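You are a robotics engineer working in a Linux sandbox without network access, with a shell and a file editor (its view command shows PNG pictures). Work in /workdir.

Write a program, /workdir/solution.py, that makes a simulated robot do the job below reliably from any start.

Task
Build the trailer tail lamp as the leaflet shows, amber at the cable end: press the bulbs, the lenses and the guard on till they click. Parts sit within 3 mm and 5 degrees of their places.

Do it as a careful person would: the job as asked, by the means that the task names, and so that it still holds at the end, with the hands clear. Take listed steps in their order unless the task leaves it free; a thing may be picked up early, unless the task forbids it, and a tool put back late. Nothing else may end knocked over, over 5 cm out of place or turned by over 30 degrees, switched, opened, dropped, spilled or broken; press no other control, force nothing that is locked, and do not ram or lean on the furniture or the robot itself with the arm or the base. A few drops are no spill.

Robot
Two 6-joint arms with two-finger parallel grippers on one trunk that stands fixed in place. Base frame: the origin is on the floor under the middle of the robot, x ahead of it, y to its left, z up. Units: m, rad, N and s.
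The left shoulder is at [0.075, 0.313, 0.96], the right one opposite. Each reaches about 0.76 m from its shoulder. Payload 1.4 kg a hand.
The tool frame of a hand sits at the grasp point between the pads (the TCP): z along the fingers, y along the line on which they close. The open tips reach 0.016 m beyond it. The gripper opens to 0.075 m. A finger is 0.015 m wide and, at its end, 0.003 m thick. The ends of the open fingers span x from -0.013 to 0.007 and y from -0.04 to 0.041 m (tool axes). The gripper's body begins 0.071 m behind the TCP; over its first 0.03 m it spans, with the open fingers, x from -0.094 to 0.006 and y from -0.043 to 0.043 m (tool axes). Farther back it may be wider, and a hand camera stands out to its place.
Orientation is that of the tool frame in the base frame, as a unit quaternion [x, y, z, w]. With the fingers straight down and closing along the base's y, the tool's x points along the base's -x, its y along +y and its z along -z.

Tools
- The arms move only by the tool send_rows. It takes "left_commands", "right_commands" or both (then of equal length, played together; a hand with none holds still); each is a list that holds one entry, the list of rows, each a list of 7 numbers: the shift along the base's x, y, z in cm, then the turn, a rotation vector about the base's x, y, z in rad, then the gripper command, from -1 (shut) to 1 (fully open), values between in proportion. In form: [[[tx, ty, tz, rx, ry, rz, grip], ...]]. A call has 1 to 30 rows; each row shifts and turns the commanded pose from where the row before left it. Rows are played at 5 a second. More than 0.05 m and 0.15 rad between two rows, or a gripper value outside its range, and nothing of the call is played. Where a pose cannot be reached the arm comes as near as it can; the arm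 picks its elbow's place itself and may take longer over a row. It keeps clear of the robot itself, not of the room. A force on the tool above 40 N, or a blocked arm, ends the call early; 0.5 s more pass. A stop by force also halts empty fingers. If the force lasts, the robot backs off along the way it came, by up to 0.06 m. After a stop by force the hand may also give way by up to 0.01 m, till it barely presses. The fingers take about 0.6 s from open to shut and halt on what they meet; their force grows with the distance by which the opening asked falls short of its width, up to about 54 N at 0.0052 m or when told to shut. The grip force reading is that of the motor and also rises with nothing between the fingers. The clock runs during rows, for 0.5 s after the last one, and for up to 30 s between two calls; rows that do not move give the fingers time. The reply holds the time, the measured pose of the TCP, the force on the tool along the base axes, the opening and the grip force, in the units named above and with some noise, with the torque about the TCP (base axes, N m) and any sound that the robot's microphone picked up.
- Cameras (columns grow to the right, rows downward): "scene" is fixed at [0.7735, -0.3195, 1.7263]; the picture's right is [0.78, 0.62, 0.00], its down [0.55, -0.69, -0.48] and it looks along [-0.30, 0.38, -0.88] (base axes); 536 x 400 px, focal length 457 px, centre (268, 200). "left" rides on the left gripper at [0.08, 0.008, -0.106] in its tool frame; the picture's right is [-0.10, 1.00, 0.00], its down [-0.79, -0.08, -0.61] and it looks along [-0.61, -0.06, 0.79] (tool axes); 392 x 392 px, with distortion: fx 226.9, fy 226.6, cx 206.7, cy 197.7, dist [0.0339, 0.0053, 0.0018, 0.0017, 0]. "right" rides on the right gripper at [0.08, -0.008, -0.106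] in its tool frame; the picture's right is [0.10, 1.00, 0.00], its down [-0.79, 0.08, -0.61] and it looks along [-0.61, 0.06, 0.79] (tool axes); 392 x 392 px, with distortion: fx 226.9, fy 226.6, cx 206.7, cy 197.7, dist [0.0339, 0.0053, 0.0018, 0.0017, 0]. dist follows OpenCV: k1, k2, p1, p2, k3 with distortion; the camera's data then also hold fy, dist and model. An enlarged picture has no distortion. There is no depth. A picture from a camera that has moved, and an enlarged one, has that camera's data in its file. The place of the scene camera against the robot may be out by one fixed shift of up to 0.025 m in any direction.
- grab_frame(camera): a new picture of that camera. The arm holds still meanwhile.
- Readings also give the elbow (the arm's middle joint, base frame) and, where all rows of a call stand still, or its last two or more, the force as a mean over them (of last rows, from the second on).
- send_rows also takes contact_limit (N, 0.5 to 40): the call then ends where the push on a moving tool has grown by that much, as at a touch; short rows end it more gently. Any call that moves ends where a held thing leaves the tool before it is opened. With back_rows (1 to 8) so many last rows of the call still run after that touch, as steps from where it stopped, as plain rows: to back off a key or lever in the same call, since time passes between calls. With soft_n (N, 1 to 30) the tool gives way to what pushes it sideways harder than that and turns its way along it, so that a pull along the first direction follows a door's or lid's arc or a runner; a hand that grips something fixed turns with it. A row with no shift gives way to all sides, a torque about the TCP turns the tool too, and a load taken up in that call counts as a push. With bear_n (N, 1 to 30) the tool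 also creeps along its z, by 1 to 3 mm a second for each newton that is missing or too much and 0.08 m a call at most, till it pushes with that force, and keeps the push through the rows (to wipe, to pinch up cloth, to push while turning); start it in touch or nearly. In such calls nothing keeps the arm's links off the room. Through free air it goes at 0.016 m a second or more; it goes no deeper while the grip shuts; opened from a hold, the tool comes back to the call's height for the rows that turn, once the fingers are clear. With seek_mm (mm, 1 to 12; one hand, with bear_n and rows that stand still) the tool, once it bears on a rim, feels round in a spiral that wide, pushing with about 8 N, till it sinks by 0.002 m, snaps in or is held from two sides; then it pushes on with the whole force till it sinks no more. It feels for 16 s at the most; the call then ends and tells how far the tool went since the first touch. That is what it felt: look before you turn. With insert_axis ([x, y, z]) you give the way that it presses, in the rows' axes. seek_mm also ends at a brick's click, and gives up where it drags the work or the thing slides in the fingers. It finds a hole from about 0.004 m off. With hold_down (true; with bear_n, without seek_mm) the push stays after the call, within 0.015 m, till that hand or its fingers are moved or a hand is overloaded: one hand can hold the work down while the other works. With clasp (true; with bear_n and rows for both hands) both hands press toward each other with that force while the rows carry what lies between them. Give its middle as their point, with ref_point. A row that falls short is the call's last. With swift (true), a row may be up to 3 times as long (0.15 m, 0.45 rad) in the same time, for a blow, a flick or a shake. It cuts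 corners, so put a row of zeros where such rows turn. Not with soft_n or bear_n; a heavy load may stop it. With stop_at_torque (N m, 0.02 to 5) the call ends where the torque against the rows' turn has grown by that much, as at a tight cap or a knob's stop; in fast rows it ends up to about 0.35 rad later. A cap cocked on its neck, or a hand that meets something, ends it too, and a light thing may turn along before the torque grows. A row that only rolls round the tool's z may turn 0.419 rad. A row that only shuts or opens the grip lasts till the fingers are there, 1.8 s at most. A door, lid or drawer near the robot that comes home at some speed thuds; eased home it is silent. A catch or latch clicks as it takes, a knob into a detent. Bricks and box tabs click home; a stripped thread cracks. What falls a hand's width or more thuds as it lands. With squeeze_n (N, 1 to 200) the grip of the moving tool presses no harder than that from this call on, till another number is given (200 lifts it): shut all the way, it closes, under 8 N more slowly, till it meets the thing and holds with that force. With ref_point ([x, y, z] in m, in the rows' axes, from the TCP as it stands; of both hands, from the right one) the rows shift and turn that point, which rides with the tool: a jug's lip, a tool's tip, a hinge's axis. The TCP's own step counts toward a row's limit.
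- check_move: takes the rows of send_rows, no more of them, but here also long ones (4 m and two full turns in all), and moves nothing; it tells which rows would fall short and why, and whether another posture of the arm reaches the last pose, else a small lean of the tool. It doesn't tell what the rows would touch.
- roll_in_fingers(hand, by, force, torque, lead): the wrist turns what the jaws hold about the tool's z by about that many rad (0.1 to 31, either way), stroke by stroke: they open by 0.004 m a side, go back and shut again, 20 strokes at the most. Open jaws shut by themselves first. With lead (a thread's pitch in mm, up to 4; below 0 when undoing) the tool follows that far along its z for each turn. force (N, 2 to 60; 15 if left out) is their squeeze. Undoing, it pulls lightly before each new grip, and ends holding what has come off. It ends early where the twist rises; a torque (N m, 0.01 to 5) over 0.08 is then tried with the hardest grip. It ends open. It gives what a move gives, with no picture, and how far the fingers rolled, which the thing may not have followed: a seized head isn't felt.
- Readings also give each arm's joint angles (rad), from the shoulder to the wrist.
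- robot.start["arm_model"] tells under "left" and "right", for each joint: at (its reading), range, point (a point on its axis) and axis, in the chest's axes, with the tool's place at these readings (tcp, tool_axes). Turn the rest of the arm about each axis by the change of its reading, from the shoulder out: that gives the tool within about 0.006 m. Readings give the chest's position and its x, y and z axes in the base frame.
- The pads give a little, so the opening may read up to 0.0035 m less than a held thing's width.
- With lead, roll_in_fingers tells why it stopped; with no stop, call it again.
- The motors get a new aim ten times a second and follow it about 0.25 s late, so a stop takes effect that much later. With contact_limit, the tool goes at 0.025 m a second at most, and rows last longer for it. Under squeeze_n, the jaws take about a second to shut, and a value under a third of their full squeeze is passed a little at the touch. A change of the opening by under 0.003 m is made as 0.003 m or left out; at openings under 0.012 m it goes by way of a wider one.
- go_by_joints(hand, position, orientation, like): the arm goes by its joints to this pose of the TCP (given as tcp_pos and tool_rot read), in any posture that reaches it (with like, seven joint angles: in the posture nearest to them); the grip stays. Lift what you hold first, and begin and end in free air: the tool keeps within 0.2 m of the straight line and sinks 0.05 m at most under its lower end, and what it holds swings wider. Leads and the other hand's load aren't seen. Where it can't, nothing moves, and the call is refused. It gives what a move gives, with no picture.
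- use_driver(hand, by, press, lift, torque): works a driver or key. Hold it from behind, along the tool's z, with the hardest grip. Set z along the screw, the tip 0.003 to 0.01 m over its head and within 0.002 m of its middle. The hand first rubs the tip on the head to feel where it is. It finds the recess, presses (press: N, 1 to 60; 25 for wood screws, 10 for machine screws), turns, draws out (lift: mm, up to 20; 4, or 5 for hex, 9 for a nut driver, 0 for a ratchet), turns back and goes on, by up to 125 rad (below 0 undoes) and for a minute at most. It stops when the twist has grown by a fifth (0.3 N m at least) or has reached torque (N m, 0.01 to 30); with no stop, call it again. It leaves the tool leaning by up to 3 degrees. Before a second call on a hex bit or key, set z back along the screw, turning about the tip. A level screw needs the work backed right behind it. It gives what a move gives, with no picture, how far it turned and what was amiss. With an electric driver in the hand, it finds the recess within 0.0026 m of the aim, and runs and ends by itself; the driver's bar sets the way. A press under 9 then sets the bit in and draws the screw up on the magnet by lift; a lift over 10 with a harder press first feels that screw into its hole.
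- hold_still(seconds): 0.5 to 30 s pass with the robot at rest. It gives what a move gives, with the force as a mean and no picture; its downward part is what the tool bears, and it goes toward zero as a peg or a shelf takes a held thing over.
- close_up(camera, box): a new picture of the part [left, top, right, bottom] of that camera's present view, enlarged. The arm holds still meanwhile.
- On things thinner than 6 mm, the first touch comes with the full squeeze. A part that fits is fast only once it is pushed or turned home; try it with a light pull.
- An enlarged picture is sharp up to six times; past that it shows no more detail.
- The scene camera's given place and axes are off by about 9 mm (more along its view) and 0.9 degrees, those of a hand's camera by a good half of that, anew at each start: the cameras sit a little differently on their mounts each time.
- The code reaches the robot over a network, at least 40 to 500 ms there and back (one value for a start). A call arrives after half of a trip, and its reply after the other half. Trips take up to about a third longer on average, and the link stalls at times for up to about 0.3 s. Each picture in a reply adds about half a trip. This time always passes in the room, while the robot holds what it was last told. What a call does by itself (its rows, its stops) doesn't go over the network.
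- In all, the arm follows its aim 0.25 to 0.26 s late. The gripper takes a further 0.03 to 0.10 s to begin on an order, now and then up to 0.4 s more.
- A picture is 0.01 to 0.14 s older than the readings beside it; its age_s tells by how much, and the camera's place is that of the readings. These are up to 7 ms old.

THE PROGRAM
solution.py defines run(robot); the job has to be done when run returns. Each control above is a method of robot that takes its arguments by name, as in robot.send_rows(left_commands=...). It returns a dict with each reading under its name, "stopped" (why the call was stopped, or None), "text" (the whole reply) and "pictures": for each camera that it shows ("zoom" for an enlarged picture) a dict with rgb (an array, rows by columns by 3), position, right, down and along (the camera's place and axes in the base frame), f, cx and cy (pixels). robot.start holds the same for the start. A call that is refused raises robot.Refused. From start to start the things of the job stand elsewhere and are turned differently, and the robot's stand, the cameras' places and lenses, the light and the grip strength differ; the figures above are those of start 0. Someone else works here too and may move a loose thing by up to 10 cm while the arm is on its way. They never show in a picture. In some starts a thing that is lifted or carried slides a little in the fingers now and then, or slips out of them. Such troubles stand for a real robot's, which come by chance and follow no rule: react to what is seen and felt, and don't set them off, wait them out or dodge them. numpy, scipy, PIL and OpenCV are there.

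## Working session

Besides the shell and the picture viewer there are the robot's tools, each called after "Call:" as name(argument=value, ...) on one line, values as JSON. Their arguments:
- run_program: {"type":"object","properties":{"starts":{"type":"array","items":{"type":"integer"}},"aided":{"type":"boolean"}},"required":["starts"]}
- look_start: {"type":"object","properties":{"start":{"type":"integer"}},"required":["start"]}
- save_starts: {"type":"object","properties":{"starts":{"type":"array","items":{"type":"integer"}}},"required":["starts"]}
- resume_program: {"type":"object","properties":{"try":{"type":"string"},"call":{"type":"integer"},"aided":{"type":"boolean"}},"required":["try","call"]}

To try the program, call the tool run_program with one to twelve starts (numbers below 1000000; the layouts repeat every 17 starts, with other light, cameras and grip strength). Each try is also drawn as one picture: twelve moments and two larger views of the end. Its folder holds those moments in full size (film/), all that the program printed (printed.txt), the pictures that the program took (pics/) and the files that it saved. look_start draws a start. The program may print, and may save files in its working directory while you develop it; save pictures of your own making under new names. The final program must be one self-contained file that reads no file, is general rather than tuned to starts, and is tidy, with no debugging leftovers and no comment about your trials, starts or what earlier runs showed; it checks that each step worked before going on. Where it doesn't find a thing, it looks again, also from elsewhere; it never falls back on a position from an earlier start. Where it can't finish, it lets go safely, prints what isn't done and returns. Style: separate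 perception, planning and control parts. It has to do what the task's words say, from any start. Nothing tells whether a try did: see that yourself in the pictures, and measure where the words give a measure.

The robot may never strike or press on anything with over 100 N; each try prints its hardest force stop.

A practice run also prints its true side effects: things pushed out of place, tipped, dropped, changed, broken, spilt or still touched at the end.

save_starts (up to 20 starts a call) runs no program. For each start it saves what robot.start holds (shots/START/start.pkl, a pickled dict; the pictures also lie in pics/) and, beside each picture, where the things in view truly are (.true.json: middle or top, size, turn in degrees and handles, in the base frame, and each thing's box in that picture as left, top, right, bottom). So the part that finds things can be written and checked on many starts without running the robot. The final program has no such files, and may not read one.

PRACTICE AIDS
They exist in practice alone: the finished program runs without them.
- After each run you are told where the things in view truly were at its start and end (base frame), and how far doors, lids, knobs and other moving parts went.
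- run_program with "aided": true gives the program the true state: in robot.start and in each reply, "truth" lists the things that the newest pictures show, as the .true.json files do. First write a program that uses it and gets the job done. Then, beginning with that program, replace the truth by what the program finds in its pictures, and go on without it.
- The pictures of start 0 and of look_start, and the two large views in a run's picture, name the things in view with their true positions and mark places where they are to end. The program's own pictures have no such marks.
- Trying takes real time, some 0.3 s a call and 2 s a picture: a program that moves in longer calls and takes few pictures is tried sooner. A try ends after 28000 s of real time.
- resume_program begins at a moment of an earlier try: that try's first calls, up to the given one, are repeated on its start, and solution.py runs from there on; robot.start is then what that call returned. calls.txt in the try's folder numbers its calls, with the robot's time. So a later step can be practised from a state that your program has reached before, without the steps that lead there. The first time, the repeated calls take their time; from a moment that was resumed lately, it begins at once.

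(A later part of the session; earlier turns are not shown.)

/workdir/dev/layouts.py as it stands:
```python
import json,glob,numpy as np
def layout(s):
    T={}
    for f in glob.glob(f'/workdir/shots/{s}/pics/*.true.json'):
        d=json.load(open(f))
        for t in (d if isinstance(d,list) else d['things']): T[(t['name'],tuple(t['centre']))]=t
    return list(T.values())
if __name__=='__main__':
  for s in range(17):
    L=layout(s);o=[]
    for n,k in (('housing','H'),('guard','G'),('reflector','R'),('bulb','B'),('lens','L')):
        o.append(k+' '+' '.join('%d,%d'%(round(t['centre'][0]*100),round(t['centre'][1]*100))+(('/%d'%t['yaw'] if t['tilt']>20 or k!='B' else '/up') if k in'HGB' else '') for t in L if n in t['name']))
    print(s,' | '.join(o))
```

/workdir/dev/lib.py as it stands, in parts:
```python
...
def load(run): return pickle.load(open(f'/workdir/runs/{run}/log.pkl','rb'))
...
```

View /tmp/o.png

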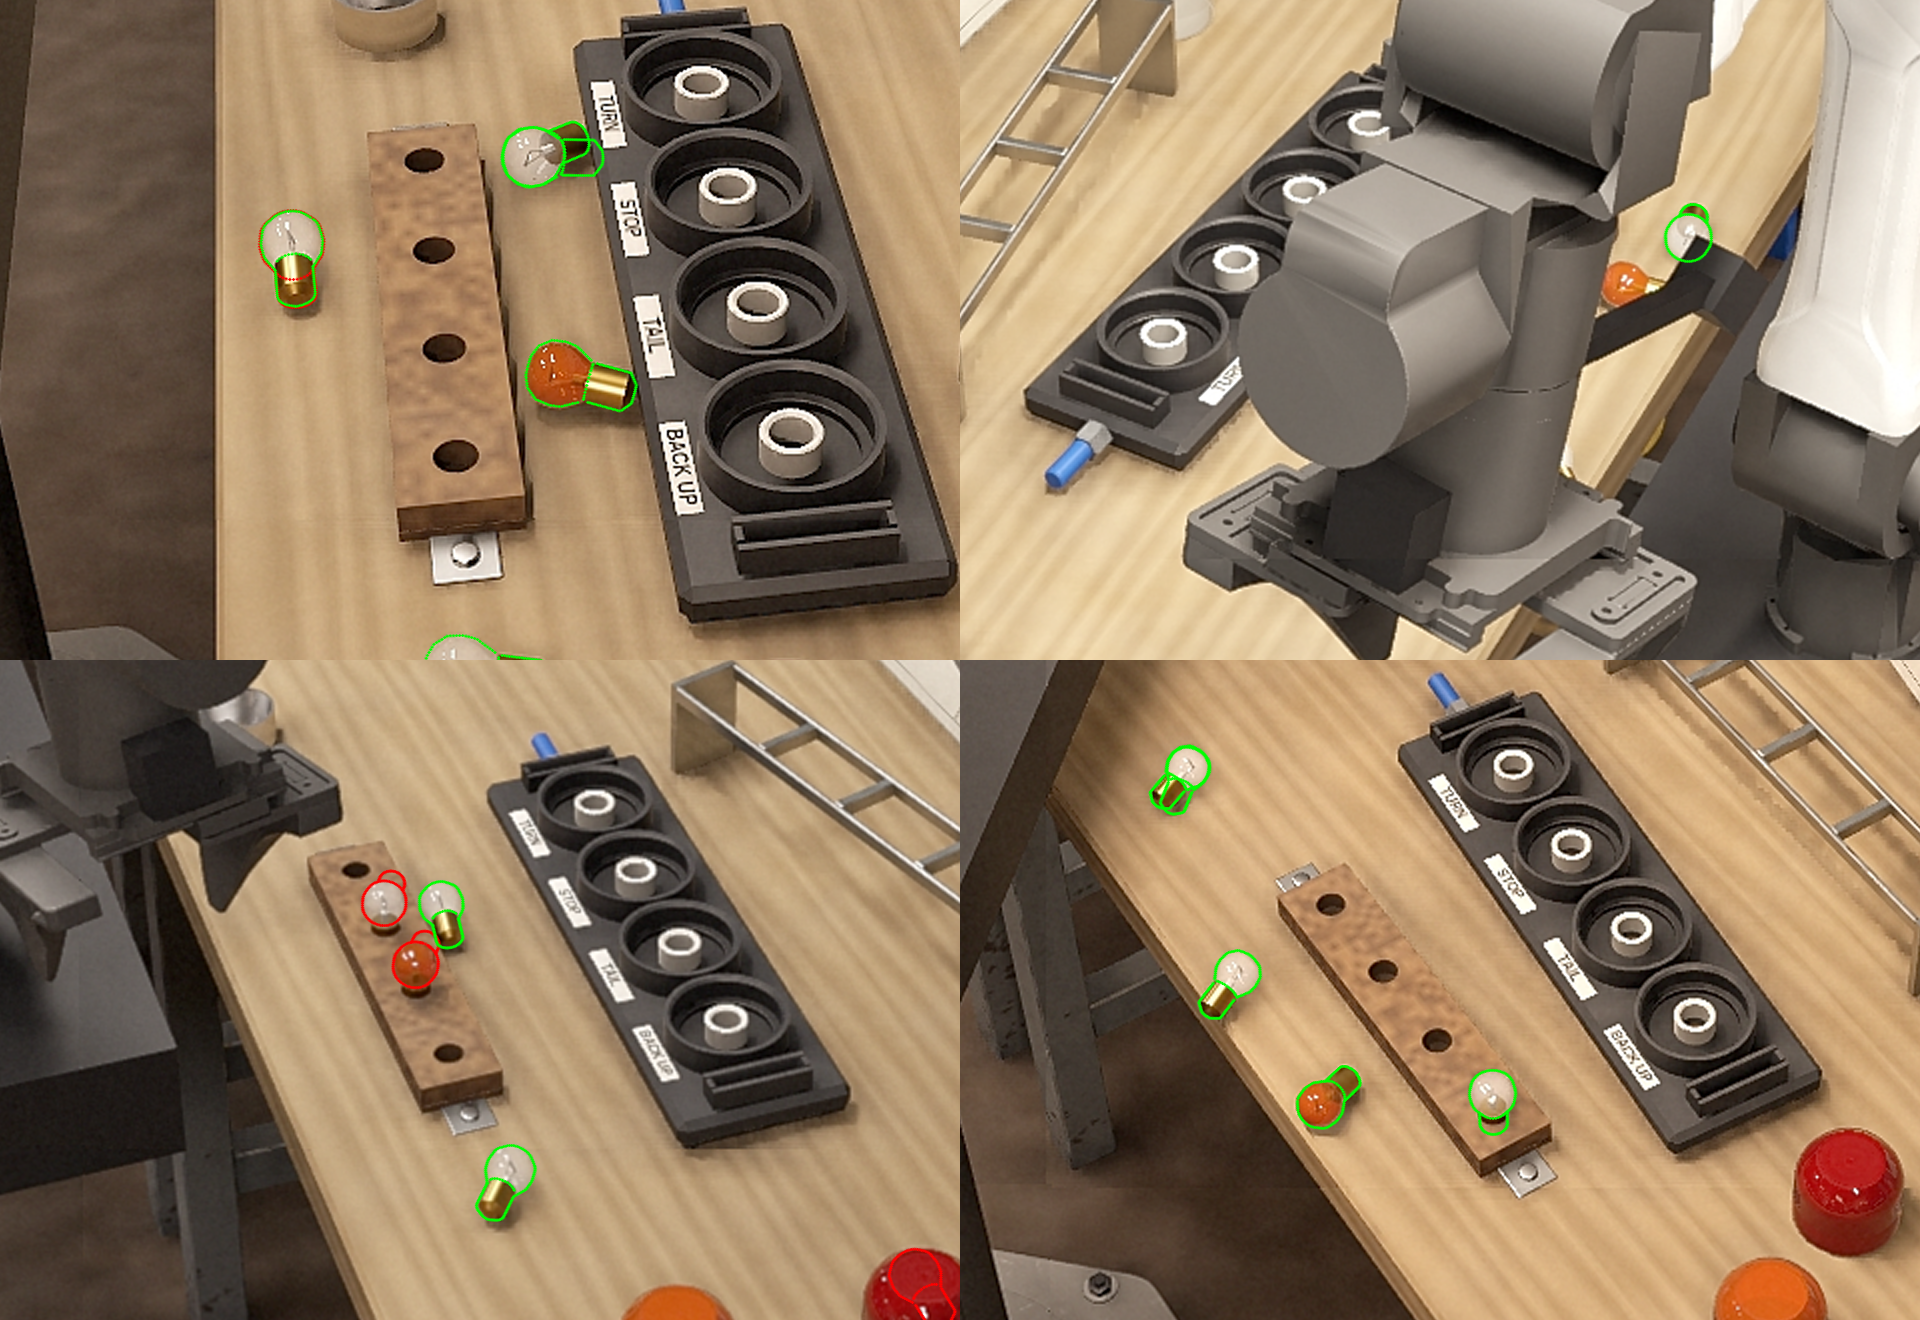

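```bash
cd /workdir; grep -h -E "poke|arrive|down|TEXT" runs/014_start8/printed.txt | cut -c1-200 | head -90; python3 dev/layouts.py | cut -c1-260
```

```text
   arrive [ 3.9 -0.1  9.5] [-0.1  0.  -0.2]
   arrive [-2.4 -1.4 -2.7] [-0.4 -1.2  0.1] [-0.2 -0.2 -0.1]
     down [-0.2 -0.2 12.5] [ 0.7 -1.1  2.5] 55.2
     down [-0.5 -0.2  9.8] [ 0.4 -0.6  1.9] 55.2
     down [-0.1 -0.2  6.2] [-1.7 -0.1  1.2] 55.2
     down [-0.2 -0.2  3.2] [ 0.3 -0.1  1.8] 55.2
     down [ 0.5 -0.3  2.5] [-0.7  0.2  3.6] 55.2
     down [ 0.4 -0.2  2.2] [-1.4  0.2  6. ] 55.2
     down [ 0.6 -0.2  2.1] [-3.  -1.1  9.1] 55.2
   down (array([-34.,   1.,  46.]), 1) housing moved [0. 0. 0.]
   arrive [ 1.  -0.1  0.8]
     poke [0.3 0.2 3.5] [-1.6 -1.   2.6]
     poke [ 0.4  0.2 -0.6] [ 0.1 -1.7  4.1]
     poke [ 0.3  0.3 -1. ] [ 0.2 -1.3  6.8]
     poke [ 0.4  0.3 -1.1] [ 1.3 -0.2  8.9]
     poke [ 0.6  0.3 -1.2] [ 1.   0.  10.4]
     poke [ 0.6  0.3 -1.4] [ 0.7 -0.4 12.9]
     poke [ 0.9  0.3 -1.5] [-0.1 -0.8 15.4]
      TEXT 70 ['heard: snap'] ["left joints allow a turn about the tool's z of", 'heard']
     poke [ 0.7  0.2 -2.3] [-2.1  0.7 18.3]
   poked (array([-34.,   0.,  45.]), 0) housing moved [0. 0. 0.]
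   arrive [-0.1 -0.5  1. ]
   arrive [ 1.   3.7 -1.7] [ 0.3 -0.2 -0.4]
     down [ 0.6 -0.1 13.4] [0.6 0.2 0.2] 5.6
     down [ 0.2 -0.2 10.7] [ 0.5  0.5 -0.2] 5.6
     down [-0.2 -0.1  7.2] [0.3 0.2 0.5] 5.6
     down [-0.  -0.1  4.5] [0.6 0.  1.1] 5.6
     down [ 0.  -0.1  1.5] [0.  0.7 0.9] 5.6
     down [ 0.1 -0.1  0.5] [0.4 0.8 1.5] 5.6
     down [-0.1 -0.1 -0. ] [2.1 0.1 3.6] 5.6
     down [-0.2 -0.  -0.3] [1.9 1.1 5.4] 5.6
     down [-0.2 -0.  -0.3] [ 1.5 -0.3  7. ] 5.6
     down [-0.2 -0.  -0.5] [2.2 0.9 7.7] 5.6
     down [-0.3 -0.  -0.8] [ 1.8 -0.4 10.4] 5.6
     down [-0.2 -0.  -0.8] [ 2.7 -0.4 12. ] 5.6
   down (array([ 0.,  0., 50.]), 0) housing moved [0. 0. 0.]
   arrive [0.3 0.8 3.3] [ 1.  -0.4  0.4] [-0.9  0.4 -1.2]
     poke [0.  0.1 3.4] [ 0.1 -0.1  2.3]
     poke [-1.   0.5 -2. ] [-1.4  0.5  2.1]
     poke [-0.7  0.2 -2.9] [0.6 0.4 4.9]
     poke [-0.5  0.1 -3.1] [ 0.5 -0.9  8.9]
     poke [-0.3 -0.2 -3.4] [ 2.9 -0.7 10.9]
     poke [ 0.   0.3 -3.4] [-0.1 -0.9 13.2]
     poke [ 0.3  0.7 -3.4] [-0.2 -0.7 15.7]
     poke [ 0.1  0.6 -3.7] [-0.8 -1.  17.9]
      TEXT 128 ['heard: snap'] ["left joints allow a turn about the tool's z of", 'heard']
     poke [-0.1  0.9 -4.9] [-1.2 -1.  21.5]
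   poked (array([ 0.,  0., 49.]), 0) housing moved [0. 0. 0.]
0 H 45,15/-47 | G 54,21/143 | R 52,49 28,59 41,36 35,42 | B 36,3/163 27,19/-65 39,-2/-113 30,8/131 | L 64,-17 74,-7 65,-5 68,6
1 H 38,-26/-90 | G 50,-30/94 | R 61,-3 50,18 38,2 55,4 | B 22,-31/55 29,-16/-170 25,-44/-70 20,-22/89 | L 27,-53 39,-64 40,-54 53,-52
2 H 46,3/-39 | G 55,10/-45 | R 50,25 27,23 40,34 20,41 | B 35,-14/-71 24,-3/-76 51,-18/163 40,-3/37 | L 66,-34 79,-14 64,-14 70,5
3 H 44,-33/-89 | G 54,-39/-88 | R 42,-6 64,-26 64,-5 59,-14 | B 28,-33/-18 30,-13/143 34,-52/-44 26,-26/89 | L 31,-58 62,-70 47,-60 61,-60
4 H 38,-28/-84 | G 52,-19/-80 | R 50,16 37,-6 47,4 56,8 | B 20,-31/155 24,-7/108 24,-43/-65 21,-26/114 | L 32,-56 49,-56 52,-40 62,-47
5 H 43,-26/-90 | G 58,-21/-112 | R 46,12 48,-1 57,6 30,-7 | B 36,-33/-26 36,-19/-16 32,-46/-63 26,-24/-143 | L 37,-63 51,-50 40,-51 63,-53
6 H 45,-28/-90 | G 58,-28/105 | R 54,6 38,11 46,8 29,-2 | B 32,-31/up 35,-24/-152 31,-46/174 32,-25/up | L 35,-61 57,-68 46,-62 59,-51
7 H 38,-26/-90 | G 52,-32/80 | R 19,-33 48,0 64,-3 58,-10 | B 26,-31/up 30,-21/-115 30,-41/-149 26,-25/up | L 28,-54 59,-64 49,-61 60,-52
8 H 38,24/-90 | G 49,27/90 | R 19,29 46,51 57,39 45,60 | B 26,19/up 30,31/-66 31,12/-8 26,25/up | L 44,-14 63,-18 48,5 60,-9
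9 H 45,9/-94 | G 57,10/-82 | R 32,25 60,32 46,40 52,32 | B 26,1/-110 25,16/-169 33,-13/-126 26,-5/-132 | L 43,-27 57,-37 45,-18 61,-12
10 H 39,-24/-89 | G 50,-29/-87 | R 59,-30 28,-12 44,-1 56,4 | B 30,-30/-30 31,-19/135 32,-46/135 26,-25/up | L 38,-61 39,-71 48,-53 65,-48
11 H 39,-29/-85 | G 55,-32/-104 | R 34,-6 52,10 34,5 55,-10 | B 22,-33/62 26,-20/up 27,-47/154 21,-28/-130 | L 32,-67 47,-65 26,-58 42,-56
12 H 39,9/-49 | G 49,14/-42 | R 28,50 41,34 61,16 34,40 | B 33,-3/up 19,15/-108 43,-12/-73 26,9/33 | L 65,-29 77,-20 51,-16 57,-7
13 H 50,-16/-92 | G 62,-12/-95 | R 69,8 51,22 52,7 61,16 | B 32,-21/-107 40,-3/100 41,-34/91 36,-15/up | L 39,-53 51,-56 49,-42 69,-44
14 H 46,10/-49 | G 56,18/-44 | R 44,45 31,29 40,36 23,34 | B 36,-7/122 22,13/-168 44,-7/up 28,-1/-113 | L 61,-17 74,-18 63,-8 72,3
15 H 41,7/144 | G 54,12/-48 | R 42,30 21,28 27,47 30,34 | B 35,-14/-101 18,7/146 56,-12/170 26,-5/-113 | L 64,-15 69,-25 53,-19 71,-10
16 H 39,7/-48 | G 49,12/-50 | R 20,9 49,25 21,35 27,29 | B 30,-8/-117 25,2/117 50,-14/-138 27,-4/-95 | L 64,-25 74,-21 59,-9 69,-4
```

```bash
cd /workdir; cat dev/t19.py dev/layouts.py; cat solution.py; python3 - <<'E'
import pickle,glob,collections
for f in sorted(glob.glob('/workdir/runs/0[01]*/log.pkl')):
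    d=pickle.load(open(f,'rb'))
    if isinstance(d,list): print(f[14:],len(d),[e.get('tag') for e in d][:60] if isinstance(d[0],dict) else type(d[0]))
E
du -sh runs; df -h /workdir | tail -1
```

```text
from lib import *
# housing in scene mosaics: accuracy of 6-dof fit
S=Housing()
for s in range(17,34):
    d=survey_data(s);v=View(stitch(d['tiles']));H=true_housing(d['layout']);t=time.time()
    C=match_plan(v,S.plan,(.45,0),.55,circle(72),4);t1=time.time()-t;R=[]
    for c in C:
        m,me=max((slide_outline(v,S,c@pose(rot_z(y)),.015) for y in(-.03,0,.03)),key=lambda x:x[1])
        F=fit_outline([v],S,m,[.03,.03,.02,.02,.02,.1],(.004,.003,.002,.0015,.001),prior=c);R.append((F.support,me,F))
    R.sort(key=lambda r:-r[0]);F=R[0][2]
    print(s,[('%.2f %.2f'%r[:2]) for r in R],np.round(untwist(inverse(H)@F.pose)*1000),np.round(np.sqrt(np.diag(F.covariance))*1000,1),'%.1f %.1fs'%(t1,time.time()-t))
import json,glob,numpy as np
def layout(s):
    T={}
    for f in glob.glob(f'/workdir/shots/{s}/pics/*.true.json'):
        d=json.load(open(f))
        for t in (d if isinstance(d,list) else d['things']): T[(t['name'],tuple(t['centre']))]=t
    return list(T.values())
if __name__=='__main__':
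  for s in range(17):
    L=layout(s);o=[]
    for n,k in (('housing','H'),('guard','G'),('reflector','R'),('bulb','B'),('lens','L')):
        o.append(k+' '+' '.join('%d,%d'%(round(t['centre'][0]*100),round(t['centre'][1]*100))+(('/%d'%t['yaw'] if t['tilt']>20 or k!='B' else '/up') if k in'HGB' else '') for t in L if n in t['name']))
    print(s,' | '.join(o))
import sys;sys.path.insert(0,'/workdir/dev')
from xp import *
def run(robot):
    r=Spy(robot);T={}
    def keep():
        for t in r.truth: T[t['name'],tuple(t['centre'])]=t
    keep()
    for k,s in(('left',1),('right',-1)): Arm(r,k).follow([np.array([1.35*s,-.1,1.7,1.3,0,0])])
    whole=r.grab_frame(camera='scene')['pictures']['scene'];keep();h,w=whole['rgb'].shape[:2];tiles=[]
    for j in range(3):
        for i in range(3):
            tiles.append(r.close_up(camera='scene',box=[round(i*(w-w/3)/2),round(j*(h-h/3)/2),round(i*(w-w/3)/2+w/3),round(j*(h-h/3)/2+h/3)])['pictures']['zoom'])
    pickle.dump(dict(whole=whole,tiles=tiles,truth=list(T.values())),open('log.pkl','wb'))
004_start0/log.pkl 91 ['', 'hous', 'hous', 'hous', 'hous', 'hous', 'guard', 'guard', 'guard', 'refl', 'bulb', 'white lens', 'red lens', 'cal', 'cal', 'cal', 'calz', 'cal', '', 'hand', 'cal', 'cal', 'calz', 'cal', 'cal', '', 'hand', 'cal', 'calz', 'cal', 'cal', 'cal', 'calz', '', 'hand', 'cal', 'cal', 'cal', 'calz', 'cal', '', 'hand', 'cal', 'cal', 'calz', 'cal', 'cal', '', 'hand', 'cal', 'calz', 'cal', 'cal', 'cal', 'cal', 'calz', 'cal', '', 'hand', 'cal']
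004_start1/log.pkl 52 ['', 'hous', 'hous', 'hous', 'hous', 'hous', 'guard', 'guard', 'guard', 'refl', 'bulb', 'white lens', 'red lens', 'cal', 'cal', 'cal', 'calz', 'cal', '', 'hand', 'cal', 'cal', 'calz', 'cal', 'cal', '', 'hand', 'cal', 'calz', 'cal', 'cal', 'cal', 'calz', '', 'hand', 'cal', 'cal', 'cal', 'calz', 'cal', '', 'hand', 'cal', 'cal', 'calz', 'cal', 'cal', '', 'hand', 'cal', 'calz', 'cal']
004_start9/log.pkl 91 ['', 'hous', 'hous', 'hous', 'hous', 'hous', 'guard', 'guard', 'guard', 'refl', 'bulb', 'white lens', 'red lens', 'cal', 'cal', 'cal', 'calz', 'cal', '', 'hand', 'cal', 'cal', 'calz', 'cal', 'cal', '', 'hand', 'cal', 'calz', 'cal', 'cal', 'cal', 'calz', '', 'hand', 'cal', 'cal', 'cal', 'calz', 'cal', '', 'hand', 'cal', 'cal', 'calz', 'cal', 'cal', '', 'hand', 'cal', 'calz', 'cal', 'cal', 'cal', 'cal', 'calz', 'cal', '', 'hand', 'cal']
007_start1/log.pkl 51 ['cal', 'cal', 'cal', 'cal', 'cal', 'cal', 'cal', 'cal', 'cal', 'cal', 'r_far', 'r_pre', 'r_prez', 'r_at', 'r_held', 'r_hover', 'r_hoverz', 'r_s', 'r_down', 'r_s', 'r_seek', 'r_after', 'r_afterz', 'r_s', 'l_far', 'l_pre', 'l_prez', 'l_at', 'l_held', 'l_hover', 'l_hoverz', 'l_s', 'l_down', 'l_s', 'l_after', 'l_afterz', 'l_s', 'b_pre', 'b_prez', 'b_pre', 'b_prez', 'b_pre', 'b_prez', 'b_pre', 'b_prez', 'g', 'gz', 'g', 'gz', 'g', 'gz']
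008_start1/log.pkl 32 ['cal', 'cal', 'cal', 'cal', 'cal', 'cal', 'cal', 'cal', 'cal', 'cal', 'b_prez', 'b_at', 'b_held', 'b_laid', 'b_prez', 'b_at', 'b_held', 'b_hover', 'bh_held', 'b_hoverz', 'b_s', 'b_down', 'b_s', 'b_afterz', 'b_poke', 'b_s', 'b_afterz', 'b_prez', 'b_at', 'b_held', 'b_laid', 'b_prez']
009_start9/log.pkl 21 ['cal', 'cal', 'cal', 'cal', 'cal', 'cal', 'cal', 'cal', 'cal', 'cal', 'H', 'plate', 'plate', 'cal', 'cal', 'cal', 'cal', 'cal', 'cal', 'cal', 'cal']
010_start9/log.pkl 26 ['cal', 'cal', 'cal', 'cal', 'cal', 'cal', 'cal', 'cal', 'cal', 'cal', 'H', 'plate', 'plate', 'cal', 'cal', 'cal', 'cal', 'cal', 'cal', 'cal', 'cal', 'hand', 'hand', 'hand', 'hand', 'hand']
011_start8/log.pkl 12 ['cal', 'cal', 'cal', 'cal', 'cal', 'cal', 'cal', 'cal', 'cal', 'cal', 'r_at', 'r_held']
012_start8/log.pkl 46 ['cal', 'cal', 'cal', 'cal', 'cal', 'cal', 'cal', 'cal', 'cal', 'cal', 'r_pre', 'r_at', 'r_held', 'r_hover', 'rh_held', 'r_hoverz', 'r_s', 'r_down', 'r_s', 'r_afterz', 'b_pre', 'b_at', 'b_held', 'b_hover', 'bh_held', 'b_hoverz', 'b_s', 'b_down', 'b_s', 'b_afterz', 'b_poke', 'b_s', 'b_afterz', 'b_pre', 'b_at', 'b_held', 'b_hover', 'bh_held', 'b_hoverz', 'b_s', 'b_down', 'b_s', 'b_afterz', 'b_poke', 'b_s', 'b_afterz']
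013_start8/log.pkl 39 ['cal', 'cal', 'cal', 'cal', 'cal', 'cal', 'cal', 'cal', 'cal', 'cal', 'l_pre', 'l_at', 'l_held', 'l_hover', 'lh_held', 'l_hoverz', 'l_s', 'l_down', 'l_s', 'l_afterz', 'l_poke', 'l_s', 'l_afterz', 'g_pre', 'g_at', 'g_held', 'g_hover', 'gh_held', 'g_hoverz', 'g_s', 'g_down', 'g_s', 'g_afterz', 'g_poke', 'g_s', 'g_afterz', 'g_poke', 'g_s', 'g_afterz']
014_start8/log.pkl 36 ['cal', 'cal', 'cal', 'cal', 'cal', 'cal', 'cal', 'cal', 'cal', 'cal', 'l_pre', 'l_at', 'l_held', 'l_hover', 'lh_held', 'l_hoverz', 'l_s', 'l_down', 'l_s', 'l_afterz', 'l_poke', 'l_s', 'l_afterz', 'g_pre', 'g_at', 'g_held', 'g_hover', 'gh_held', 'g_hoverz', 'g_s', 'g_down', 'g_s', 'g_afterz', 'g_poke', 'g_s', 'g_afterz']
699M	runs
/dev/vda        252G  2.3G   79G   3% /
```

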